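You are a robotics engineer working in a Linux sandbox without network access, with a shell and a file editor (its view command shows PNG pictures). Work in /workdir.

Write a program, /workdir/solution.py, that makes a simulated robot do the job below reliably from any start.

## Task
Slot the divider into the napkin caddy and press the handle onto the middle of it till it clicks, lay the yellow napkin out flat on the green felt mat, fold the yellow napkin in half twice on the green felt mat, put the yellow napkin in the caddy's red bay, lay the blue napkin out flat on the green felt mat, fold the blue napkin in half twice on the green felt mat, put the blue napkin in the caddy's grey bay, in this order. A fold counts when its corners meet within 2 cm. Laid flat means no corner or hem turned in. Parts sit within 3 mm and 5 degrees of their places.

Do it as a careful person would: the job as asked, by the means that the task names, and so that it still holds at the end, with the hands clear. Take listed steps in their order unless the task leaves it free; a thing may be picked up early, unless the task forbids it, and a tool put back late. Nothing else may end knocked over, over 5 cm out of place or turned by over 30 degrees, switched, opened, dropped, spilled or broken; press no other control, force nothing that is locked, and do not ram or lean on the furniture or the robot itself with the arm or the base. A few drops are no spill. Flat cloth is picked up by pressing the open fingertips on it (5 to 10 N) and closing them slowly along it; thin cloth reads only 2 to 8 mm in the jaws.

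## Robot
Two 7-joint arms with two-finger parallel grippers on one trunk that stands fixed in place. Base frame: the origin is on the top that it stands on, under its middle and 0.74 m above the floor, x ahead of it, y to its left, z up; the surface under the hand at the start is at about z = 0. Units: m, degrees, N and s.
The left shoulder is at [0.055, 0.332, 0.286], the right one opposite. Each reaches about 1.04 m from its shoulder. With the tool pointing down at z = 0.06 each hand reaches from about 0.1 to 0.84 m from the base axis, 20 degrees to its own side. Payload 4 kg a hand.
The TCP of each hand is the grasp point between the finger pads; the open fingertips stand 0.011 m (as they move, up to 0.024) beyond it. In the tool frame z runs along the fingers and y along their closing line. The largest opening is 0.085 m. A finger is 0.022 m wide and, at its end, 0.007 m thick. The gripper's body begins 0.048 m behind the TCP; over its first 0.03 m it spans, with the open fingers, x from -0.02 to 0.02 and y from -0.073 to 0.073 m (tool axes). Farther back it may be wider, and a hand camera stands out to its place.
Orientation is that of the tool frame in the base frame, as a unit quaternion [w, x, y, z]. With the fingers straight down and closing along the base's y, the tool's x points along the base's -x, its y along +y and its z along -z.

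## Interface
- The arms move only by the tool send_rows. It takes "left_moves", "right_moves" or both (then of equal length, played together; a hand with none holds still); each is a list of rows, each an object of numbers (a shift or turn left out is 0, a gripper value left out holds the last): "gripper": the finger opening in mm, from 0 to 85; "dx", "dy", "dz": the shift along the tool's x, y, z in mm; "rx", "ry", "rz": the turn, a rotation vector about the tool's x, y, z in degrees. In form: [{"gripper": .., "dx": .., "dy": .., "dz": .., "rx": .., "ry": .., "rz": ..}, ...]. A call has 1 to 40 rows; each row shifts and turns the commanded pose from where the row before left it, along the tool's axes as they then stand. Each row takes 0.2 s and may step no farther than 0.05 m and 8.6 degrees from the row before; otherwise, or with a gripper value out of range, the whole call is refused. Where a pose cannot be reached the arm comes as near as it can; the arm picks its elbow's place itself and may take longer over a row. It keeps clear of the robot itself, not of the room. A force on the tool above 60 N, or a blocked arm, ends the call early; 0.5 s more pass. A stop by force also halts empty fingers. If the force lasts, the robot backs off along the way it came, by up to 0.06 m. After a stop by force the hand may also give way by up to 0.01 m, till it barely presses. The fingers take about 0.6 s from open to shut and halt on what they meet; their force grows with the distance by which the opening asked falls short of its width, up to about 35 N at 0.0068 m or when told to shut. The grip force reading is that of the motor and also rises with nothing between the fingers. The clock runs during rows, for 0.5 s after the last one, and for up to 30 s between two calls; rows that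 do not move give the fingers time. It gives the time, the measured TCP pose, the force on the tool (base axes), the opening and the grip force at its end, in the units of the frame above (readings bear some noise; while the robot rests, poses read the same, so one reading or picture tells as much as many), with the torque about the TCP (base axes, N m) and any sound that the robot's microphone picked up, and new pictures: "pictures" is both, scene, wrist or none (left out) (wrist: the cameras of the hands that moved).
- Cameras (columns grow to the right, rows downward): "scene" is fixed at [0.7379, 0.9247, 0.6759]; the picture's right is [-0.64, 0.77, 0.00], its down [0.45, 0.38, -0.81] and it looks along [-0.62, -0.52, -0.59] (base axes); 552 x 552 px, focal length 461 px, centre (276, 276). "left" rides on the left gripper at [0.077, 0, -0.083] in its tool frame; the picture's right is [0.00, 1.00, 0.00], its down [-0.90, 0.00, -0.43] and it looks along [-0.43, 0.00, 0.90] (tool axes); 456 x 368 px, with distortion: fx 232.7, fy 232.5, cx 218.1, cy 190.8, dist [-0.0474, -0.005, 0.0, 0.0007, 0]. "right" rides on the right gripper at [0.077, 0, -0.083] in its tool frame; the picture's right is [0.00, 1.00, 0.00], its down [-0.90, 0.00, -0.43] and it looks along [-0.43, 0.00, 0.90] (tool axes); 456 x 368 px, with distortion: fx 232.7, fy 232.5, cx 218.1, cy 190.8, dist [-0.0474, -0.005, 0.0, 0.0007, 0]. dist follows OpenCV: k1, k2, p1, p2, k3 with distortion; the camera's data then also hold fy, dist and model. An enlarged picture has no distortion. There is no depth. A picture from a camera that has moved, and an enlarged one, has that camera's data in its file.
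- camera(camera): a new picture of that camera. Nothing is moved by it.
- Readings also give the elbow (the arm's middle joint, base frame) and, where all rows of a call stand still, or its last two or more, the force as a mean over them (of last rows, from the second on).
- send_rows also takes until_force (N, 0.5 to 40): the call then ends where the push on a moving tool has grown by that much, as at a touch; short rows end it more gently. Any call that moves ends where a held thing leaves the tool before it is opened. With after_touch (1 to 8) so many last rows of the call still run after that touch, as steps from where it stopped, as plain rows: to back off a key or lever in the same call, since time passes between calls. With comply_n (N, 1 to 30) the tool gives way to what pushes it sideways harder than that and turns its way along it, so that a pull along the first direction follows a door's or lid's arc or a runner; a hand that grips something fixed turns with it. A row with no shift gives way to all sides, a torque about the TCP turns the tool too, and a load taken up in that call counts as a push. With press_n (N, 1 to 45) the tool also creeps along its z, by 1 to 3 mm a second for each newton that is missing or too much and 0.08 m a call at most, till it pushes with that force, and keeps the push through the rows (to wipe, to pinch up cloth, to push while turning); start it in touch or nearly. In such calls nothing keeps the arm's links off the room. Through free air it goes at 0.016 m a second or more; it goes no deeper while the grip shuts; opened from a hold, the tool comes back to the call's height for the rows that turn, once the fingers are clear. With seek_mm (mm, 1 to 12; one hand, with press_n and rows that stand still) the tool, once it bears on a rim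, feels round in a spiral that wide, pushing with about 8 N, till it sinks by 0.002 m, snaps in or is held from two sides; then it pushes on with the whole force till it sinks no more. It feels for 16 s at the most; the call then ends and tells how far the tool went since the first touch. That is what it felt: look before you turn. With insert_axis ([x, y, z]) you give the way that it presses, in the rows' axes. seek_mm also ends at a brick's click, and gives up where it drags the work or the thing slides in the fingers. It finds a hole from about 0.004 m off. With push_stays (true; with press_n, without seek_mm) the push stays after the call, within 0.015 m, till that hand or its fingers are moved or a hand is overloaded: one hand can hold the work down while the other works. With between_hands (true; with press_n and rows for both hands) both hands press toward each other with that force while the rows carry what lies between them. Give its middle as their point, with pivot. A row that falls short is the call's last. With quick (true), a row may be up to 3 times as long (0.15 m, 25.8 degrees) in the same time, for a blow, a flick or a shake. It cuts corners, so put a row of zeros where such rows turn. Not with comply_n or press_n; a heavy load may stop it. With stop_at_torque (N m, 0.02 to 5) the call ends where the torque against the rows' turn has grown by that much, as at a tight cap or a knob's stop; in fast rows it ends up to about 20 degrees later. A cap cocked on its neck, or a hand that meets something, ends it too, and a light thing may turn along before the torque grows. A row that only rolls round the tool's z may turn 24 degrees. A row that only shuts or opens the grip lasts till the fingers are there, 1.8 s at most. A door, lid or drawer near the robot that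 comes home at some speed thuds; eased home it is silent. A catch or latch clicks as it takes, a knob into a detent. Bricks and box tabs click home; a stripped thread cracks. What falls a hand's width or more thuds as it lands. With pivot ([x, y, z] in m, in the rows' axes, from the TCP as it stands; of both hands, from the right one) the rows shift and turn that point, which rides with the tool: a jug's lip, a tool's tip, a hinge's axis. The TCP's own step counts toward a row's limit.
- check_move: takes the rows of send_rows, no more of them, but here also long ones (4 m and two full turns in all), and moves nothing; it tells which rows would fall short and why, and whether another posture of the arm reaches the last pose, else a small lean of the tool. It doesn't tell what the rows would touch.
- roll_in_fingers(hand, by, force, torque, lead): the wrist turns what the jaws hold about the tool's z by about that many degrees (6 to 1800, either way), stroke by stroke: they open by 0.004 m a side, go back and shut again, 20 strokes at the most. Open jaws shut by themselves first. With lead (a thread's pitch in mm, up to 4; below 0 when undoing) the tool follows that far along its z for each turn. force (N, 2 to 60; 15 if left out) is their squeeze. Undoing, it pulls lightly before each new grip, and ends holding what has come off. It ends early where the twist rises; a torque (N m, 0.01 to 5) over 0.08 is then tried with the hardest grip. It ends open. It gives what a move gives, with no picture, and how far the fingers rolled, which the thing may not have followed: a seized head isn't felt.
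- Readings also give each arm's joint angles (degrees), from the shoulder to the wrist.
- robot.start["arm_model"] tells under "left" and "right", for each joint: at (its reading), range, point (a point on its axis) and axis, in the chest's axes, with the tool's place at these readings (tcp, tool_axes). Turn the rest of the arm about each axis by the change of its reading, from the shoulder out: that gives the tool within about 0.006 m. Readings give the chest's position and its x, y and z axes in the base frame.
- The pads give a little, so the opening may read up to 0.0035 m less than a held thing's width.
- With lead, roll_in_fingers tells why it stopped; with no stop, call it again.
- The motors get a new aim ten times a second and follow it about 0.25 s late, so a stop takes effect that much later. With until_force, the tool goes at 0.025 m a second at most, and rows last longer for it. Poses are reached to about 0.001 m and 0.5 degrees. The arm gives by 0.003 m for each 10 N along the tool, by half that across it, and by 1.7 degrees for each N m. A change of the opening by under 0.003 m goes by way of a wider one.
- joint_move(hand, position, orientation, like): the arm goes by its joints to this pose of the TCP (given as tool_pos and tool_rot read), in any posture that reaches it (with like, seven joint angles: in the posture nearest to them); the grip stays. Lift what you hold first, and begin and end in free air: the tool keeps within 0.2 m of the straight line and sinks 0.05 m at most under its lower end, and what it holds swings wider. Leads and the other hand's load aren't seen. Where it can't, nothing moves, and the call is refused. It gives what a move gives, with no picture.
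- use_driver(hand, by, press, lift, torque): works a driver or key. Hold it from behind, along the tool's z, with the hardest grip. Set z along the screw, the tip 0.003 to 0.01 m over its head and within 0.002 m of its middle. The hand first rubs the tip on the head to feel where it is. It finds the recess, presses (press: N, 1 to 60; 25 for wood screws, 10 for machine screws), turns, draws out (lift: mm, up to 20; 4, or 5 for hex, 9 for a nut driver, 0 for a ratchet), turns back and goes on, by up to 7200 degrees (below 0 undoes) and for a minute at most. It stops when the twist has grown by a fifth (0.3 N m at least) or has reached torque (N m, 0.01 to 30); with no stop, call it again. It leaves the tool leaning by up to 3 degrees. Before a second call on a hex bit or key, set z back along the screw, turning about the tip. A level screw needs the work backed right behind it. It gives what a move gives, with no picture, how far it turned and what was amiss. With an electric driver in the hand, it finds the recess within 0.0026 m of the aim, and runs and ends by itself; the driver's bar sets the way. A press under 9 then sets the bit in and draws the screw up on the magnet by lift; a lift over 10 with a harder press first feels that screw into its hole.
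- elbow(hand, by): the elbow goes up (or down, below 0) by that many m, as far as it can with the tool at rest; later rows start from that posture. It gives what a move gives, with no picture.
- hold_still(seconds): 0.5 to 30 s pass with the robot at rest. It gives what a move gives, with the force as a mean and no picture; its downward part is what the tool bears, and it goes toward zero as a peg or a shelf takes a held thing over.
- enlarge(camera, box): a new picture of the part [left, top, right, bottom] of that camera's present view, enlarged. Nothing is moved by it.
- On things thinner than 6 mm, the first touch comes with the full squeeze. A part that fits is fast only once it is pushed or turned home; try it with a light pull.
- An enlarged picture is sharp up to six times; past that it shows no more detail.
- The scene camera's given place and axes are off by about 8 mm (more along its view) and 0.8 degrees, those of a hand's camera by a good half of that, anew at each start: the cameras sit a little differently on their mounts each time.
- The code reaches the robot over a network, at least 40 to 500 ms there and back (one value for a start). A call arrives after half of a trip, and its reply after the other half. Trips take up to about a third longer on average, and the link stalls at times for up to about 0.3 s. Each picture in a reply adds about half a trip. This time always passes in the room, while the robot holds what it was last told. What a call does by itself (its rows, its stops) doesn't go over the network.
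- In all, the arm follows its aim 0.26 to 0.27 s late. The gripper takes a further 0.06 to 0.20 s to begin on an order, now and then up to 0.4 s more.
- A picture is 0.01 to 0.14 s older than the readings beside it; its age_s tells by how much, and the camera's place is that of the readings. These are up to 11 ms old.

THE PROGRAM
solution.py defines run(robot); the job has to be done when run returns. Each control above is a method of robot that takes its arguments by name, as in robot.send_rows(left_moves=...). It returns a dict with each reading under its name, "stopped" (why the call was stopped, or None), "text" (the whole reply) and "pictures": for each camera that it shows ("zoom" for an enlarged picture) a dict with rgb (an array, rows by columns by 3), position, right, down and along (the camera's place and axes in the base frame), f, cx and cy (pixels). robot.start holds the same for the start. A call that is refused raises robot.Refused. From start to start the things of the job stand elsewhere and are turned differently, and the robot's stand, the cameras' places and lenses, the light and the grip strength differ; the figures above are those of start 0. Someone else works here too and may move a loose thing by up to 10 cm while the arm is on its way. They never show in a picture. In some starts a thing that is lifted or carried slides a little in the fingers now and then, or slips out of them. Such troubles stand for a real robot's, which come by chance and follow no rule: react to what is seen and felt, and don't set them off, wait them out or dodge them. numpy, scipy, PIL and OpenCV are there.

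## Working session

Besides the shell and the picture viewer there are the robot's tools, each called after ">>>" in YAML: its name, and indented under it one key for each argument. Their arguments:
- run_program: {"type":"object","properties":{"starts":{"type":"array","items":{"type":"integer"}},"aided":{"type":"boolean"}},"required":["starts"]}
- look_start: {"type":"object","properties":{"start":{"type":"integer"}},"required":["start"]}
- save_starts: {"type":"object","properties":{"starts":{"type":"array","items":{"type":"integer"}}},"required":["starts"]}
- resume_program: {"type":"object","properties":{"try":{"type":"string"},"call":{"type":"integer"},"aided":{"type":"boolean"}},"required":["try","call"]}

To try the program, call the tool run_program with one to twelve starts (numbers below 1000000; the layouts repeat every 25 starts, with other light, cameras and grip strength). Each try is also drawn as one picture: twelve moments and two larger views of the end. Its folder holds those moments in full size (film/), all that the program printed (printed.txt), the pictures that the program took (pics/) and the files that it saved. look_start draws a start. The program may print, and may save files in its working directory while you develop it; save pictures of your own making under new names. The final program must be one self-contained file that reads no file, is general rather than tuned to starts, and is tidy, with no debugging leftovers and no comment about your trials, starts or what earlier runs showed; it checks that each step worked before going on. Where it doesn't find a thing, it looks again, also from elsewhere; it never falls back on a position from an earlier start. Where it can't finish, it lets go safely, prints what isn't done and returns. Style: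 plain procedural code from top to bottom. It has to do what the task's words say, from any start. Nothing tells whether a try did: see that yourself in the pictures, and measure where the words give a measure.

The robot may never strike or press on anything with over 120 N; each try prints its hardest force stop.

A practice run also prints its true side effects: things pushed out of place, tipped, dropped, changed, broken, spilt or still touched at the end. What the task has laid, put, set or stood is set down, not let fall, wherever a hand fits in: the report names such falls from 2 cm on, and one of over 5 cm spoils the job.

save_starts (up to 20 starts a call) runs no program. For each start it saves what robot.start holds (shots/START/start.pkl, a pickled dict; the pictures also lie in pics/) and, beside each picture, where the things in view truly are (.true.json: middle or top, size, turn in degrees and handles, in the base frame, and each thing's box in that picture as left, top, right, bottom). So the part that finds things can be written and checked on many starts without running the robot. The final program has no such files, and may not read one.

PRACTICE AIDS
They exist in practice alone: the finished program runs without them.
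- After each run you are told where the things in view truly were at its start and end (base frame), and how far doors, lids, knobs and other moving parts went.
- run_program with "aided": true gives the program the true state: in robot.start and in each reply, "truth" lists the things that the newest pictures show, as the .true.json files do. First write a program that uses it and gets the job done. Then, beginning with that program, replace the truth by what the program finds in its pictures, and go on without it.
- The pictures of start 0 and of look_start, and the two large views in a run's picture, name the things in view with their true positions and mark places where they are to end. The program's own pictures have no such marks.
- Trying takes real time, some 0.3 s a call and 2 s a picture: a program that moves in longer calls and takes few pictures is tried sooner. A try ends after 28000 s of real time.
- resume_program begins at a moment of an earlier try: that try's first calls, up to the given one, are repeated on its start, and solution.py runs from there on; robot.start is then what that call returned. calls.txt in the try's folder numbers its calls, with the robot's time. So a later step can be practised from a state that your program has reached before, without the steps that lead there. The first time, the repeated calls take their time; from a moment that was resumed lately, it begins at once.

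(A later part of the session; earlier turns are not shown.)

>>> run_program:
  starts: [600,601,603,604,605,609,611,613,616,618,619,624]
  aided: true

```text
start 600: the program ran to its end; ended at 968 s after 361 calls; force stops 0; side effects: none; picture: runs/071_start600/film.png
truly, at the start (base frame, m): napkin caddy middle [0.174, 0.669, 0.02], turned -87.0 degrees; caddy divider middle [0.259, 0.673, 0.044], turned -87.0 degrees; caddy handle middle [0.084, 0.664, 0.017], turned -77.0 degrees; yellow napkin middle [0.369, 0.111, 0.013], its own corners [[0.335, 0.021, 0.001], [0.419, 0.082, 0.001], [0.322, 0.215, 0.004], [0.301, 0.093, 0.001]], 34% lying open; green felt mat top [0.25, 0.375, 0.003], turned 90.0 degrees; caddy's red bay top [0.084, 0.664, 0.006], turned -87.0 degrees; blue napkin middle [0.113, 0.09, 0.017], its own corners [[0.11, 0.062, 0.001], [0.029, 0.131, 0.016], [0.061, 0.197, 0.007], [0.239, 0.081, 0.001]], 37% lying open; caddy's grey bay top [0.265, 0.674, 0.006], turned -87.0 degrees; teal sock middle [0.27, -0.11, 0.004], its own corners (two of the hem, then the upper outer ends) [[0.413, -0.142, 0.005], [0.276, -0.044, 0.005], [0.119, -0.122, 0.006], [0.147, -0.172, 0.007]], the middle of its top edge [0.299, -0.114, 0.001], 100% lying open; teal sock middle [0.27, -0.215, 0.004], its own corners (two of the hem, then the upper outer ends) [[0.413, -0.247, 0.005], [0.276, -0.149, 0.005], [0.119, -0.227, 0.006], [0.147, -0.277, 0.007]], the middle of its top edge [0.299, -0.219, 0.001], 100% lying open
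truly, at the end (base frame, m): napkin caddy middle [0.174, 0.669, 0.02], turned -87.0 degrees; caddy divider middle [0.174, 0.669, 0.041], turned 93.0 degrees; caddy handle middle [0.174, 0.669, 0.077], turned -87.0 degrees; yellow napkin middle [0.206, 0.367, 0.008], its own corners [[0.317, 0.255, 0.004], [0.167, 0.246, 0.004], [0.27, 0.463, 0.004], [0.247, 0.504, 0.027]], 55% lying open; green felt mat top [0.25, 0.375, 0.003], turned 90.0 degrees; caddy's red bay top [0.084, 0.664, 0.006], turned -87.0 degrees; blue napkin middle [0.113, 0.09, 0.017], its own corners [[0.11, 0.062, 0.001], [0.029, 0.131, 0.016], [0.061, 0.197, 0.007], [0.239, 0.081, 0.001]], 37% lying open; caddy's grey bay top [0.265, 0.674, 0.006], turned -87.0 degrees; teal sock middle [0.27, -0.11, 0.004], its own corners (two of the hem, then the upper outer ends) [[0.413, -0.142, 0.005], [0.276, -0.044, 0.005], [0.119, -0.122, 0.006], [0.147, -0.172, 0.007]], the middle of its top edge [0.299, -0.114, 0.001], 100% lying open; teal sock middle [0.27, -0.215, 0.004], its own corners (two of the hem, then the upper outer ends) [[0.413, -0.247, 0.005], [0.276, -0.149, 0.005], [0.119, -0.227, 0.006], [0.147, -0.277, 0.007]], the middle of its top edge [0.299, -0.219, 0.001], 100% lying open

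start 601: the program ran to its end; ended at 956 s after 338 calls; force stops 0; side effects: none; picture: runs/071_start601/film.png
truly, at the start (base frame, m): napkin caddy middle [0.131, 0.664, 0.02], turned -84.0 degrees; caddy divider middle [0.215, 0.674, 0.044], turned -84.0 degrees; caddy handle middle [0.041, 0.655, 0.017], turned -74.0 degrees; yellow napkin middle [0.398, 0.154, 0.018], its own corners [[0.379, 0.054, 0.001], [0.441, 0.123, 0.001], [0.346, 0.256, 0.007], [0.353, 0.126, 0.001]], 31% lying open; green felt mat top [0.25, 0.375, 0.003], turned 90.0 degrees; caddy's red bay top [0.041, 0.654, 0.006], turned -84.0 degrees; blue napkin middle [0.13, 0.07, 0.017], its own corners [[0.137, 0.017, 0.001], [0.049, 0.093, 0.01], [0.035, 0.152, 0.002], [0.24, 0.125, 0.001]], 39% lying open; caddy's grey bay top [0.221, 0.674, 0.006], turned -84.0 degrees; teal sock middle [0.27, -0.11, 0.004], its own corners (two of the hem, then the upper outer ends) [[0.413, -0.142, 0.005], [0.276, -0.044, 0.005], [0.119, -0.122, 0.006], [0.147, -0.172, 0.007]], the middle of its top edge [0.299, -0.114, 0.001], 100% lying open; teal sock middle [0.27, -0.215, 0.004], its own corners (two of the hem, then the upper outer ends) [[0.413, -0.247, 0.005], [0.276, -0.149, 0.005], [0.119, -0.227, 0.006], [0.147, -0.277, 0.007]], the middle of its top edge [0.299, -0.219, 0.001], 100% lying open
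truly, at the end (base frame, m): napkin caddy middle [0.131, 0.664, 0.02], turned -84.0 degrees; caddy divider middle [0.13, 0.664, 0.041], turned -84.0 degrees; caddy handle middle [0.13, 0.664, 0.077], turned -84.0 degrees; yellow napkin middle [0.279, 0.363, 0.005], its own corners [[0.429, 0.481, 0.004], [0.378, 0.232, 0.019], [0.128, 0.243, 0.004], [0.16, 0.511, 0.004]], 96% lying open; green felt mat top [0.25, 0.375, 0.003], turned 90.0 degrees; blue napkin middle [0.13, 0.07, 0.017], its own corners [[0.137, 0.017, 0.001], [0.049, 0.093, 0.01], [0.035, 0.152, 0.002], [0.24, 0.125, 0.001]], 39% lying open; caddy's grey bay top [0.221, 0.674, 0.006], turned -84.0 degrees; teal sock middle [0.27, -0.11, 0.004], its own corners (two of the hem, then the upper outer ends) [[0.413, -0.142, 0.005], [0.276, -0.044, 0.005], [0.119, -0.122, 0.006], [0.147, -0.172, 0.007]], the middle of its top edge [0.299, -0.114, 0.001], 100% lying open; teal sock middle [0.27, -0.215, 0.004], its own corners (two of the hem, then the upper outer ends) [[0.413, -0.247, 0.005], [0.276, -0.149, 0.005], [0.119, -0.227, 0.006], [0.147, -0.277, 0.007]], the middle of its top edge [0.299, -0.219, 0.001], 100% lying open
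Setback: stopped in row 14 (right hand): the held thing left the tool; the commanded pose is now the measured one

start 603: the program ran to its end; ended at 1040 s after 423 calls; force stops 0; side effects: none; picture: runs/071_start603/film.png
truly, at the start (base frame, m): napkin caddy middle [0.216, 0.725, 0.02], turned 90.0 degrees; caddy divider middle [0.131, 0.726, 0.044], turned 90.0 degrees; caddy handle middle [0.306, 0.725, 0.017], turned 100.0 degrees; yellow napkin middle [0.381, 0.18, 0.02], its own corners [[0.356, 0.071, 0.001], [0.432, 0.139, 0.002], [0.328, 0.29, 0.006], [0.326, 0.157, 0.001]], 28% lying open; green felt mat top [0.25, 0.425, 0.003], turned 90.0 degrees; caddy's red bay top [0.307, 0.725, 0.006], turned 90.0 degrees; blue napkin middle [0.108, 0.119, 0.017], its own corners [[0.115, 0.084, 0.01], [0.019, 0.133, 0.009], [0.034, 0.212, 0.003], [0.212, 0.145, 0.001]], 37% lying open; caddy's grey bay top [0.126, 0.726, 0.006], turned 90.0 degrees; teal sock middle [0.27, -0.06, 0.004], its own corners (two of the hem, then the upper outer ends) [[0.413, -0.092, 0.005], [0.276, 0.006, 0.005], [0.119, -0.072, 0.006], [0.147, -0.122, 0.007]], the middle of its top edge [0.299, -0.064, 0.001], 100% lying open; teal sock middle [0.27, -0.165, 0.004], its own corners (two of the hem, then the upper outer ends) [[0.413, -0.197, 0.005], [0.276, -0.099, 0.005], [0.119, -0.177, 0.006], [0.147, -0.227, 0.007]], the middle of its top edge [0.299, -0.169, 0.001], 100% lying open
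truly, at the end (base frame, m): napkin caddy middle [0.216, 0.725, 0.02], turned 90.0 degrees; caddy divider middle [0.217, 0.726, 0.041], turned 90.0 degrees; caddy handle middle [0.217, 0.726, 0.077], turned -90.0 degrees; yellow napkin middle [0.291, 0.432, 0.012], its own corners [[0.254, 0.315, 0.015], [0.264, 0.291, 0.012], [0.265, 0.487, 0.008], [0.301, 0.486, 0.004]], 42% lying open; green felt mat top [0.25, 0.425, 0.003], turned 90.0 degrees; caddy's red bay top [0.307, 0.725, 0.006], turned 90.0 degrees; blue napkin middle [0.108, 0.119, 0.017], its own corners [[0.115, 0.084, 0.01], [0.019, 0.133, 0.009], [0.034, 0.212, 0.003], [0.212, 0.145, 0.001]], 37% lying open; caddy's grey bay top [0.126, 0.726, 0.006], turned 90.0 degrees; teal sock middle [0.27, -0.06, 0.004], its own corners (two of the hem, then the upper outer ends) [[0.413, -0.092, 0.005], [0.276, 0.006, 0.005], [0.119, -0.072, 0.006], [0.147, -0.122, 0.007]], the middle of its top edge [0.299, -0.064, 0.001], 100% lying open; teal sock middle [0.27, -0.165, 0.004], its own corners (two of the hem, then the upper outer ends) [[0.413, -0.197, 0.005], [0.276, -0.099, 0.005], [0.119, -0.177, 0.006], [0.147, -0.227, 0.007]], the middle of its top edge [0.299, -0.169, 0.001], 100% lying open

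start 604: the program ran to its end; ended at 965 s after 395 calls; force stops 0; side effects: none; picture: runs/071_start604/film.png
truly, at the start (base frame, m): napkin caddy middle [0.16, 0.679, 0.02], turned 91.0 degrees; caddy divider middle [0.075, 0.677, 0.044], turned 91.0 degrees; caddy handle middle [0.25, 0.68, 0.017], turned 101.0 degrees; yellow napkin middle [0.388, 0.102, 0.017], its own corners [[0.371, 0.003, 0.002], [0.428, 0.071, 0.001], [0.337, 0.21, 0.007], [0.329, 0.079, 0.001]], 30% lying open; green felt mat top [0.25, 0.375, 0.003], turned 90.0 degrees; caddy's red bay top [0.251, 0.68, 0.006], turned 91.0 degrees; blue napkin middle [0.15, 0.084, 0.017], its own corners [[0.162, 0.036, 0.001], [0.067, 0.104, 0.007], [0.095, 0.207, 0.005], [0.259, 0.091, 0.001]], 38% lying open; caddy's grey bay top [0.069, 0.677, 0.006], turned 91.0 degrees; teal sock middle [0.27, -0.11, 0.004], its own corners (two of the hem, then the upper outer ends) [[0.413, -0.142, 0.005], [0.276, -0.044, 0.005], [0.119, -0.122, 0.006], [0.147, -0.172, 0.007]], the middle of its top edge [0.299, -0.114, 0.001], 100% lying open; teal sock middle [0.27, -0.215, 0.004], its own corners (two of the hem, then the upper outer ends) [[0.413, -0.247, 0.005], [0.276, -0.149, 0.005], [0.119, -0.227, 0.006], [0.147, -0.277, 0.007]], the middle of its top edge [0.299, -0.219, 0.001], 100% lying open
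truly, at the end (base frame, m): napkin caddy middle [0.16, 0.679, 0.02], turned 91.0 degrees; caddy divider middle [0.16, 0.679, 0.041], turned 91.0 degrees; caddy handle middle [0.16, 0.679, 0.077], turned -89.0 degrees; yellow napkin middle [0.248, 0.689, 0.01], its own corners [[0.305, 0.758, 0.007], [0.285, 0.756, 0.009], [0.3, 0.762, 0.007], [0.308, 0.748, 0.008]], 27% lying open; green felt mat top [0.25, 0.375, 0.003], turned 90.0 degrees; caddy's red bay top [0.251, 0.68, 0.006], turned 91.0 degrees; blue napkin middle [0.343, 0.368, 0.005], its own corners [[0.476, 0.248, 0.013], [0.221, 0.225, 0.004], [0.201, 0.503, 0.004], [0.476, 0.502, 0.0]], 95% lying open; caddy's grey bay top [0.069, 0.677, 0.006], turned 91.0 degrees; teal sock middle [0.27, -0.11, 0.004], its own corners (two of the hem, then the upper outer ends) [[0.413, -0.142, 0.005], [0.276, -0.044, 0.005], [0.119, -0.122, 0.006], [0.147, -0.172, 0.007]], the middle of its top edge [0.299, -0.114, 0.001], 100% lying open; teal sock middle [0.27, -0.215, 0.004], its own corners (two of the hem, then the upper outer ends) [[0.413, -0.247, 0.005], [0.276, -0.149, 0.005], [0.119, -0.227, 0.006], [0.147, -0.277, 0.007]], the middle of its top edge [0.299, -0.219, 0.001], 100% lying open
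Setback: stopped in row 17 (left hand): the held thing left the tool; the commanded pose is now the measured one
Setback: that part of the napkin is out of reach

start 605: the program ran to its end; ended at 978 s after 400 calls; force stops 0; side effects: none; picture: runs/071_start605/film.png
truly, at the start (base frame, m): napkin caddy middle [0.213, 0.721, 0.02], turned 91.0 degrees; caddy divider middle [0.128, 0.719, 0.044], turned 91.0 degrees; caddy handle middle [0.303, 0.722, 0.017], turned 101.0 degrees; yellow napkin middle [0.325, 0.15, 0.016], its own corners [[0.305, 0.053, 0.001], [0.35, 0.122, 0.001], [0.27, 0.259, 0.005], [0.267, 0.125, 0.001]], 30% lying open; green felt mat top [0.2, 0.425, 0.003], turned 90.0 degrees; caddy's red bay top [0.304, 0.722, 0.006], turned 91.0 degrees; blue napkin middle [0.069, 0.118, 0.018], its own corners [[0.088, 0.096, 0.01], [-0.014, 0.076, 0.029], [-0.027, 0.206, 0.001], [0.171, 0.178, 0.001]], 37% lying open; caddy's grey bay top [0.122, 0.719, 0.006], turned 91.0 degrees; teal sock middle [0.22, -0.06, 0.004], its own corners (two of the hem, then the upper outer ends) [[0.363, -0.092, 0.005], [0.226, 0.006, 0.005], [0.069, -0.072, 0.006], [0.097, -0.122, 0.007]], the middle of its top edge [0.249, -0.064, 0.001], 100% lying open; teal sock middle [0.22, -0.165, 0.004], its own corners (two of the hem, then the upper outer ends) [[0.363, -0.197, 0.005], [0.226, -0.099, 0.005], [0.069, -0.177, 0.006], [0.097, -0.227, 0.007]], the middle of its top edge [0.249, -0.169, 0.001], 100% lying open
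truly, at the end (base frame, m): napkin caddy middle [0.213, 0.72, 0.02], turned 91.0 degrees; caddy divider middle [0.213, 0.72, 0.041], turned 91.0 degrees; caddy handle middle [0.213, 0.72, 0.077], turned -89.0 degrees; yellow napkin middle [0.324, 0.427, 0.015], its own corners [[0.246, 0.416, 0.004], [0.357, 0.307, 0.004], [0.301, 0.325, 0.004], [0.277, 0.486, 0.016]], 31% lying open; green felt mat top [0.2, 0.425, 0.003], turned 90.0 degrees; caddy's red bay top [0.304, 0.722, 0.006], turned 91.0 degrees; blue napkin middle [0.069, 0.118, 0.018], its own corners [[0.088, 0.096, 0.01], [-0.014, 0.076, 0.029], [-0.027, 0.206, 0.001], [0.171, 0.178, 0.001]], 37% lying open; caddy's grey bay top [0.122, 0.718, 0.006], turned 91.0 degrees; teal sock middle [0.22, -0.06, 0.004], its own corners (two of the hem, then the upper outer ends) [[0.363, -0.092, 0.005], [0.226, 0.006, 0.005], [0.069, -0.072, 0.006], [0.097, -0.122, 0.007]], the middle of its top edge [0.249, -0.064, 0.001], 100% lying open; teal sock middle [0.22, -0.165, 0.004], its own corners (two of the hem, then the upper outer ends) [[0.363, -0.197, 0.005], [0.226, -0.099, 0.005], [0.069, -0.177, 0.006], [0.097, -0.227, 0.007]], the middle of its top edge [0.249, -0.169, 0.001], 100% lying open
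Setback: the right hand has no cloth
Setback: stopped in row 12 (left hand): the held thing left the tool; the commanded pose is now the measured one

start 609: the program ran to its end; ended at 971 s after 332 calls; force stops 0; side effects: none; picture: runs/071_start609/film.png
truly, at the start (base frame, m): napkin caddy middle [0.144, 0.731, 0.02], turned 91.0 degrees; caddy divider middle [0.059, 0.729, 0.044], turned 91.0 degrees; caddy handle middle [0.234, 0.733, 0.017], turned 101.0 degrees; yellow napkin middle [0.332, 0.2, 0.017], its own corners [[0.347, 0.098, 0.001], [0.402, 0.176, 0.001], [0.246, 0.298, 0.006], [0.27, 0.15, 0.001]], 28% lying open; green felt mat top [0.2, 0.425, 0.003], turned 90.0 degrees; caddy's red bay top [0.235, 0.733, 0.006], turned 91.0 degrees; blue napkin middle [0.082, 0.12, 0.016], its own corners [[0.096, 0.099, 0.004], [-0.004, 0.131, 0.008], [0.003, 0.216, 0.001], [0.193, 0.161, 0.001]], 37% lying open; caddy's grey bay top [0.054, 0.729, 0.006], turned 91.0 degrees; teal sock middle [0.22, -0.06, 0.004], its own corners (two of the hem, then the upper outer ends) [[0.363, -0.092, 0.005], [0.226, 0.006, 0.005], [0.069, -0.072, 0.006], [0.097, -0.122, 0.007]], the middle of its top edge [0.249, -0.064, 0.001], 100% lying open; teal sock middle [0.22, -0.165, 0.004], its own corners (two of the hem, then the upper outer ends) [[0.363, -0.197, 0.005], [0.226, -0.099, 0.005], [0.069, -0.177, 0.006], [0.097, -0.227, 0.007]], the middle of its top edge [0.249, -0.169, 0.001], 100% lying open
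truly, at the end (base frame, m): napkin caddy middle [0.144, 0.731, 0.02], turned 91.0 degrees; caddy divider middle [0.144, 0.731, 0.041], turned 91.0 degrees; caddy handle middle [0.144, 0.731, 0.077], turned -89.0 degrees; yellow napkin middle [0.289, 0.452, 0.014], its own corners [[0.308, 0.315, 0.025], [0.255, 0.518, 0.004], [0.289, 0.521, 0.004], [0.345, 0.32, 0.004]], 32% lying open; green felt mat top [0.2, 0.425, 0.003], turned 90.0 degrees; caddy's red bay top [0.235, 0.733, 0.006], turned 91.0 degrees; blue napkin middle [0.082, 0.12, 0.016], its own corners [[0.096, 0.099, 0.004], [-0.004, 0.131, 0.008], [0.003, 0.216, 0.001], [0.193, 0.161, 0.001]], 37% lying open; caddy's grey bay top [0.054, 0.729, 0.006], turned 91.0 degrees; teal sock middle [0.22, -0.06, 0.004], its own corners (two of the hem, then the upper outer ends) [[0.363, -0.092, 0.005], [0.226, 0.006, 0.005], [0.069, -0.072, 0.006], [0.097, -0.122, 0.007]], the middle of its top edge [0.249, -0.064, 0.001], 100% lying open; teal sock middle [0.22, -0.165, 0.004], its own corners (two of the hem, then the upper outer ends) [[0.363, -0.197, 0.005], [0.226, -0.099, 0.005], [0.069, -0.177, 0.006], [0.097, -0.227, 0.007]], the middle of its top edge [0.249, -0.169, 0.001], 100% lying open
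Setback: the left hand has no cloth

start 611: the program ran to its end; ended at 978 s after 389 calls; force stops 0; side effects: none; picture: runs/071_start611/film.png
truly, at the start (base frame, m): napkin caddy middle [0.173, 0.718, 0.02], turned 89.0 degrees; caddy divider middle [0.088, 0.719, 0.044], turned 89.0 degrees; caddy handle middle [0.263, 0.717, 0.017], turned 99.0 degrees; yellow napkin middle [0.334, 0.181, 0.016], its own corners [[0.375, 0.086, 0.001], [0.403, 0.187, 0.001], [0.222, 0.253, 0.007], [0.315, 0.1, 0.001]], 32% lying open; green felt mat top [0.2, 0.425, 0.003], turned 90.0 degrees; caddy's red bay top [0.264, 0.717, 0.006], turned 89.0 degrees; blue napkin middle [0.049, 0.144, 0.017], its own corners [[0.051, 0.111, 0.003], [-0.05, 0.148, 0.029], [0.002, 0.274, 0.001], [0.162, 0.17, 0.001]], 39% lying open; caddy's grey bay top [0.082, 0.719, 0.006], turned 89.0 degrees; teal sock middle [0.22, -0.06, 0.004], its own corners (two of the hem, then the upper outer ends) [[0.363, -0.092, 0.005], [0.226, 0.006, 0.005], [0.069, -0.072, 0.006], [0.097, -0.122, 0.007]], the middle of its top edge [0.249, -0.064, 0.001], 100% lying open; teal sock middle [0.22, -0.165, 0.004], its own corners (two of the hem, then the upper outer ends) [[0.363, -0.197, 0.005], [0.226, -0.099, 0.005], [0.069, -0.177, 0.006], [0.097, -0.227, 0.007]], the middle of its top edge [0.249, -0.169, 0.001], 100% lying open
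truly, at the end (base frame, m): napkin caddy middle [0.173, 0.718, 0.02], turned 89.0 degrees; caddy divider middle [0.173, 0.718, 0.041], turned 89.0 degrees; caddy handle middle [0.173, 0.718, 0.077], turned -91.0 degrees; yellow napkin middle [0.235, 0.364, 0.009], its own corners [[0.26, 0.236, 0.001], [0.401, 0.338, 0.001], [0.232, 0.552, 0.004], [0.217, 0.311, 0.009]], 66% lying open; green felt mat top [0.2, 0.425, 0.003], turned 90.0 degrees; caddy's red bay top [0.264, 0.717, 0.006], turned 89.0 degrees; blue napkin middle [0.049, 0.144, 0.017], its own corners [[0.051, 0.111, 0.003], [-0.05, 0.148, 0.029], [0.002, 0.274, 0.001], [0.162, 0.17, 0.001]], 39% lying open; caddy's grey bay top [0.082, 0.719, 0.006], turned 89.0 degrees; teal sock middle [0.22, -0.06, 0.004], its own corners (two of the hem, then the upper outer ends) [[0.363, -0.092, 0.005], [0.226, 0.006, 0.005], [0.069, -0.072, 0.006], [0.097, -0.122, 0.007]], the middle of its top edge [0.249, -0.064, 0.001], 100% lying open; teal sock middle [0.22, -0.165, 0.004], its own corners (two of the hem, then the upper outer ends) [[0.363, -0.197, 0.005], [0.226, -0.099, 0.005], [0.069, -0.177, 0.006], [0.097, -0.227, 0.007]], the middle of its top edge [0.249, -0.169, 0.001], 100% lying open
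Setback: stopped in row 3 (left hand): the held thing left the tool; the commanded pose is now the measured one
Setback: the right hand has no cloth

start 613: the program ran to its end; ended at 956 s after 389 calls; force stops 0; side effects: none; picture: runs/071_start613/film.png
truly, at the start (base frame, m): napkin caddy middle [0.215, 0.676, 0.02], turned 89.0 degrees; caddy divider middle [0.13, 0.677, 0.044], turned 89.0 degrees; caddy handle middle [0.305, 0.675, 0.017], turned 99.0 degrees; yellow napkin middle [0.362, 0.095, 0.017], its own corners [[0.347, 0.001, 0.003], [0.403, 0.069, 0.001], [0.3, 0.187, 0.005], [0.307, 0.047, 0.001]], 28% lying open; green felt mat top [0.25, 0.375, 0.003], turned 90.0 degrees; caddy's red bay top [0.305, 0.675, 0.006], turned 89.0 degrees; blue napkin middle [0.129, 0.114, 0.015], its own corners [[0.131, 0.057, 0.001], [0.037, 0.125, 0.001], [0.091, 0.262, 0.004], [0.218, 0.125, 0.001]], 41% lying open; caddy's grey bay top [0.124, 0.677, 0.006], turned 89.0 degrees; teal sock middle [0.27, -0.11, 0.004], its own corners (two of the hem, then the upper outer ends) [[0.413, -0.142, 0.005], [0.276, -0.044, 0.005], [0.119, -0.122, 0.006], [0.147, -0.172, 0.007]], the middle of its top edge [0.299, -0.114, 0.001], 100% lying open; teal sock middle [0.27, -0.215, 0.004], its own corners (two of the hem, then the upper outer ends) [[0.413, -0.247, 0.005], [0.276, -0.149, 0.005], [0.119, -0.227, 0.006], [0.147, -0.277, 0.007]], the middle of its top edge [0.299, -0.219, 0.001], 100% lying open
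truly, at the end (base frame, m): napkin caddy middle [0.215, 0.676, 0.02], turned 89.0 degrees; caddy divider middle [0.214, 0.676, 0.041], turned 89.0 degrees; caddy handle middle [0.214, 0.676, 0.077], turned -91.0 degrees; yellow napkin middle [0.329, 0.382, 0.005], its own corners [[0.474, 0.251, 0.001], [0.205, 0.256, 0.016], [0.189, 0.516, 0.008], [0.462, 0.515, 0.001]], 98% lying open; green felt mat top [0.25, 0.375, 0.003], turned 90.0 degrees; caddy's red bay top [0.305, 0.675, 0.006], turned 89.0 degrees; blue napkin middle [0.129, 0.114, 0.015], its own corners [[0.131, 0.057, 0.001], [0.037, 0.125, 0.001], [0.087, 0.259, 0.004], [0.218, 0.125, 0.001]], 41% lying open; caddy's grey bay top [0.124, 0.677, 0.006], turned 89.0 degrees; teal sock middle [0.27, -0.11, 0.004], its own corners (two of the hem, then the upper outer ends) [[0.413, -0.142, 0.005], [0.276, -0.044, 0.005], [0.119, -0.122, 0.006], [0.147, -0.172, 0.007]], the middle of its top edge [0.299, -0.114, 0.001], 100% lying open; teal sock middle [0.27, -0.215, 0.004], its own corners (two of the hem, then the upper outer ends) [[0.413, -0.247, 0.005], [0.276, -0.149, 0.005], [0.119, -0.227, 0.006], [0.147, -0.277, 0.007]], the middle of its top edge [0.299, -0.219, 0.001], 100% lying open
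Setback: the left hand has no cloth

start 616: the program ran to its end; ended at 23 s after 12 calls; force stops 0; side effects: none; picture: runs/071_start616/film.png
truly, at the start (base frame, m): napkin caddy middle [0.214, 0.732, 0.02], turned 92.0 degrees; caddy divider middle [0.129, 0.728, 0.044], turned 92.0 degrees; caddy handle middle [0.304, 0.735, 0.017], turned 102.0 degrees; yellow napkin middle [0.355, 0.188, 0.02], its own corners [[0.348, 0.092, 0.001], [0.389, 0.167, 0.001], [0.298, 0.295, 0.006], [0.302, 0.164, 0.001]], 28% lying open; green felt mat top [0.2, 0.425, 0.003], turned 90.0 degrees; caddy's red bay top [0.304, 0.735, 0.006], turned 92.0 degrees; blue napkin middle [0.05, 0.134, 0.016], its own corners [[0.041, 0.103, 0.006], [-0.016, 0.195, 0.001], [0.003, 0.248, 0.001], [0.139, 0.153, 0.001]], 36% lying open; caddy's grey bay top [0.123, 0.728, 0.006], turned 92.0 degrees; teal sock middle [0.22, -0.06, 0.004], its own corners (two of the hem, then the upper outer ends) [[0.363, -0.092, 0.005], [0.226, 0.006, 0.005], [0.069, -0.072, 0.006], [0.097, -0.122, 0.007]], the middle of its top edge [0.249, -0.064, 0.001], 100% lying open; teal sock middle [0.22, -0.165, 0.004], its own corners (two of the hem, then the upper outer ends) [[0.363, -0.197, 0.005], [0.226, -0.099, 0.005], [0.069, -0.177, 0.006], [0.097, -0.227, 0.007]], the middle of its top edge [0.249, -0.169, 0.001], 100% lying open
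truly, at the end (base frame, m): napkin caddy middle [0.214, 0.732, 0.02], turned 92.0 degrees; caddy divider middle [0.129, 0.728, 0.044], turned 92.0 degrees; caddy handle middle [0.304, 0.735, 0.017], turned 102.0 degrees; yellow napkin middle [0.355, 0.188, 0.02], its own corners [[0.348, 0.092, 0.001], [0.389, 0.167, 0.001], [0.298, 0.295, 0.006], [0.302, 0.164, 0.001]], 28% lying open; green felt mat top [0.2, 0.425, 0.003], turned 90.0 degrees; caddy's red bay top [0.304, 0.735, 0.006], turned 92.0 degrees; blue napkin middle [0.05, 0.134, 0.016], its own corners [[0.041, 0.103, 0.006], [-0.016, 0.195, 0.001], [0.003, 0.248, 0.001], [0.139, 0.153, 0.001]], 36% lying open; caddy's grey bay top [0.123, 0.728, 0.006], turned 92.0 degrees; teal sock middle [0.22, -0.06, 0.004], its own corners (two of the hem, then the upper outer ends) [[0.363, -0.092, 0.005], [0.226, 0.006, 0.005], [0.069, -0.072, 0.006], [0.097, -0.122, 0.007]], the middle of its top edge [0.249, -0.064, 0.001], 100% lying open; teal sock middle [0.22, -0.165, 0.004], its own corners (two of the hem, then the upper outer ends) [[0.363, -0.197, 0.005], [0.226, -0.099, 0.005], [0.069, -0.177, 0.006], [0.097, -0.227, 0.007]], the middle of its top edge [0.249, -0.169, 0.001], 100% lying open
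Setback: the left hand fell short of its aim
Setback: the left hand fell short of its aim
Setback: the left hand fell short of its aim
Setback: the left hand fell short of its aim
Setback: the left hand fell short of its aim
Not done: find the mat and the caddy; slot in the divider; press on the handle; lay out, fold and stow the yellow napkin; lay out, fold and stow the blue napkin
Setback: the left hand fell short of its aim

start 618: the program ran to its end; ended at 1058 s after 428 calls; force stops 0; side effects: none; picture: runs/071_start618/film.png
truly, at the start (base frame, m): napkin caddy middle [0.218, 0.711, 0.02], turned 90.0 degrees; caddy divider middle [0.133, 0.711, 0.044], turned 90.0 degrees; caddy handle middle [0.308, 0.711, 0.017], turned 100.0 degrees; yellow napkin middle [0.39, 0.143, 0.016], its own corners [[0.397, 0.05, 0.001], [0.466, 0.134, 0.001], [0.295, 0.218, 0.003], [0.326, 0.094, 0.001]], 32% lying open; green felt mat top [0.25, 0.425, 0.003], turned 90.0 degrees; caddy's red bay top [0.309, 0.711, 0.006], turned 90.0 degrees; blue napkin middle [0.151, 0.125, 0.019], its own corners [[0.159, 0.061, 0.001], [0.057, 0.135, 0.002], [0.085, 0.235, 0.006], [0.233, 0.148, 0.001]], 33% lying open; caddy's grey bay top [0.128, 0.711, 0.006], turned 90.0 degrees; teal sock middle [0.27, -0.06, 0.004], its own corners (two of the hem, then the upper outer ends) [[0.413, -0.092, 0.005], [0.276, 0.006, 0.005], [0.119, -0.072, 0.006], [0.147, -0.122, 0.007]], the middle of its top edge [0.299, -0.064, 0.001], 100% lying open; teal sock middle [0.27, -0.165, 0.004], its own corners (two of the hem, then the upper outer ends) [[0.413, -0.197, 0.005], [0.276, -0.099, 0.005], [0.119, -0.177, 0.006], [0.147, -0.227, 0.007]], the middle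 of its top edge [0.299, -0.169, 0.001], 100% lying open
truly, at the end (base frame, m): napkin caddy middle [0.218, 0.711, 0.02], turned 90.0 degrees; caddy divider middle [0.218, 0.711, 0.041], turned 90.0 degrees; caddy handle middle [0.218, 0.711, 0.077], turned -90.0 degrees; yellow napkin middle [0.312, 0.71, 0.009], its own corners [[0.387, 0.769, 0.007], [0.379, 0.77, 0.014], [0.385, 0.767, 0.016], [0.383, 0.749, 0.019]], 27% lying open; green felt mat top [0.25, 0.425, 0.003], turned 90.0 degrees; caddy's red bay top [0.309, 0.711, 0.006], turned 90.0 degrees; blue napkin middle [0.153, 0.126, 0.018], its own corners [[0.159, 0.061, 0.001], [0.055, 0.135, 0.002], [0.081, 0.233, 0.003], [0.233, 0.149, 0.001]], 36% lying open; caddy's grey bay top [0.128, 0.711, 0.006], turned 90.0 degrees; teal sock middle [0.27, -0.06, 0.004], its own corners (two of the hem, then the upper outer ends) [[0.413, -0.092, 0.005], [0.276, 0.006, 0.005], [0.119, -0.072, 0.006], [0.147, -0.122, 0.007]], the middle of its top edge [0.299, -0.064, 0.001], 100% lying open; teal sock middle [0.27, -0.165, 0.004], its own corners (two of the hem, then the upper outer ends) [[0.413, -0.197, 0.005], [0.276, -0.099, 0.005], [0.119, -0.177, 0.006], [0.147, -0.227, 0.007]], the middle of its top edge [0.299, -0.169, 0.001], 100% lying open
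Setback: the right hand has no cloth

start 619: the program ran to its end; ended at 981 s after 380 calls; force stops 0; side effects: none; picture: runs/071_start619/film.png
truly, at the start (base frame, m): napkin caddy middle [0.18, 0.725, 0.02], turned 94.0 degrees; caddy divider middle [0.095, 0.72, 0.044], turned 94.0 degrees; caddy handle middle [0.27, 0.731, 0.017], turned 104.0 degrees; yellow napkin middle [0.334, 0.145, 0.018], its own corners [[0.347, 0.042, 0.001], [0.384, 0.124, 0.001], [0.259, 0.236, 0.004], [0.288, 0.112, 0.001]], 32% lying open; green felt mat top [0.2, 0.425, 0.003], turned 90.0 degrees; caddy's red bay top [0.27, 0.731, 0.006], turned 94.0 degrees; blue napkin middle [0.054, 0.13, 0.017], its own corners [[0.047, 0.086, 0.004], [-0.024, 0.167, 0.014], [-0.01, 0.245, 0.001], [0.138, 0.134, 0.002]], 36% lying open; caddy's grey bay top [0.089, 0.719, 0.006], turned 94.0 degrees; teal sock middle [0.22, -0.06, 0.004], its own corners (two of the hem, then the upper outer ends) [[0.363, -0.092, 0.005], [0.226, 0.006, 0.005], [0.069, -0.072, 0.006], [0.097, -0.122, 0.007]], the middle of its top edge [0.249, -0.064, 0.001], 100% lying open; teal sock middle [0.22, -0.165, 0.004], its own corners (two of the hem, then the upper outer ends) [[0.363, -0.197, 0.005], [0.226, -0.099, 0.005], [0.069, -0.177, 0.006], [0.097, -0.227, 0.007]], the middle of its top edge [0.249, -0.169, 0.001], 100% lying open
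truly, at the end (base frame, m): napkin caddy middle [0.18, 0.725, 0.02], turned 94.0 degrees; caddy divider middle [0.18, 0.725, 0.041], turned 93.0 degrees; caddy handle middle [0.18, 0.725, 0.077], turned -87.0 degrees; yellow napkin middle [0.264, 0.729, 0.009], its own corners [[0.315, 0.801, 0.011], [0.323, 0.8, 0.009], [0.317, 0.808, 0.011], [0.321, 0.784, 0.01]], 27% lying open; green felt mat top [0.2, 0.425, 0.003], turned 90.0 degrees; caddy's red bay top [0.27, 0.731, 0.006], turned 94.0 degrees; blue napkin middle [0.25, 0.373, 0.005], its own corners [[0.383, 0.503, 0.022], [0.382, 0.237, 0.008], [0.14, 0.24, 0.003], [0.121, 0.505, 0.006]], 94% lying open; caddy's grey bay top [0.089, 0.719, 0.006], turned 94.0 degrees; teal sock middle [0.22, -0.06, 0.004], its own corners (two of the hem, then the upper outer ends) [[0.363, -0.092, 0.005], [0.226, 0.006, 0.005], [0.069, -0.072, 0.006], [0.097, -0.122, 0.007]], the middle of its top edge [0.249, -0.064, 0.001], 100% lying open; teal sock middle [0.22, -0.165, 0.004], its own corners (two of the hem, then the upper outer ends) [[0.363, -0.197, 0.005], [0.226, -0.099, 0.005], [0.069, -0.177, 0.006], [0.097, -0.227, 0.007]], the middle of its top edge [0.249, -0.169, 0.001], 100% lying open
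Setback: the right hand has no cloth

start 624: the program ran to its end; ended at 956 s after 387 calls; force stops 0; side effects: none; picture: runs/071_start624/film.png
truly, at the start (base frame, m): napkin caddy middle [0.184, 0.725, 0.02], turned 92.0 degrees; caddy divider middle [0.099, 0.722, 0.044], turned 92.0 degrees; caddy handle middle [0.274, 0.729, 0.017], turned 102.0 degrees; yellow napkin middle [0.353, 0.138, 0.016], its own corners [[0.362, 0.034, 0.001], [0.398, 0.113, 0.001], [0.277, 0.231, 0.004], [0.298, 0.099, 0.001]], 31% lying open; green felt mat top [0.2, 0.425, 0.003], turned 90.0 degrees; caddy's red bay top [0.275, 0.729, 0.006], turned 92.0 degrees; blue napkin middle [0.112, 0.118, 0.015], its own corners [[0.125, 0.068, 0.001], [0.023, 0.146, 0.007], [0.039, 0.229, 0.001], [0.211, 0.126, 0.001]], 42% lying open; caddy's grey bay top [0.093, 0.722, 0.006], turned 92.0 degrees; teal sock middle [0.22, -0.06, 0.004], its own corners (two of the hem, then the upper outer ends) [[0.363, -0.092, 0.005], [0.226, 0.006, 0.005], [0.069, -0.072, 0.006], [0.097, -0.122, 0.007]], the middle of its top edge [0.249, -0.064, 0.001], 100% lying open; teal sock middle [0.22, -0.165, 0.004], its own corners (two of the hem, then the upper outer ends) [[0.363, -0.197, 0.005], [0.226, -0.099, 0.005], [0.069, -0.177, 0.006], [0.097, -0.227, 0.007]], the middle of its top edge [0.249, -0.169, 0.001], 100% lying open
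truly, at the end (base frame, m): napkin caddy middle [0.184, 0.725, 0.02], turned 92.0 degrees; caddy divider middle [0.184, 0.726, 0.041], turned 92.0 degrees; caddy handle middle [0.184, 0.726, 0.077], turned -88.0 degrees; yellow napkin middle [0.244, 0.463, 0.014], its own corners [[0.171, 0.382, 0.078], [0.174, 0.394, 0.025], [0.306, 0.515, 0.027], [0.314, 0.553, 0.023]], 30% lying open; green felt mat top [0.2, 0.425, 0.003], turned 90.0 degrees; caddy's red bay top [0.275, 0.729, 0.006], turned 92.0 degrees; blue napkin middle [0.112, 0.118, 0.015], its own corners [[0.125, 0.068, 0.001], [0.023, 0.146, 0.007], [0.039, 0.229, 0.001], [0.211, 0.126, 0.001]], 42% lying open; caddy's grey bay top [0.094, 0.722, 0.006], turned 92.0 degrees; teal sock middle [0.22, -0.06, 0.004], its own corners (two of the hem, then the upper outer ends) [[0.363, -0.092, 0.005], [0.226, 0.006, 0.005], [0.069, -0.072, 0.006], [0.097, -0.122, 0.007]], the middle of its top edge [0.249, -0.064, 0.001], 100% lying open; teal sock middle [0.22, -0.165, 0.004], its own corners (two of the hem, then the upper outer ends) [[0.363, -0.197, 0.005], [0.226, -0.099, 0.005], [0.069, -0.177, 0.006], [0.097, -0.227, 0.007]], the middle of its top edge [0.249, -0.169, 0.001], 100% lying open
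Setback: stopped in row 6 (left hand): the held thing left the tool; the commanded pose is now the measured one
Setback: the right hand has no cloth
```

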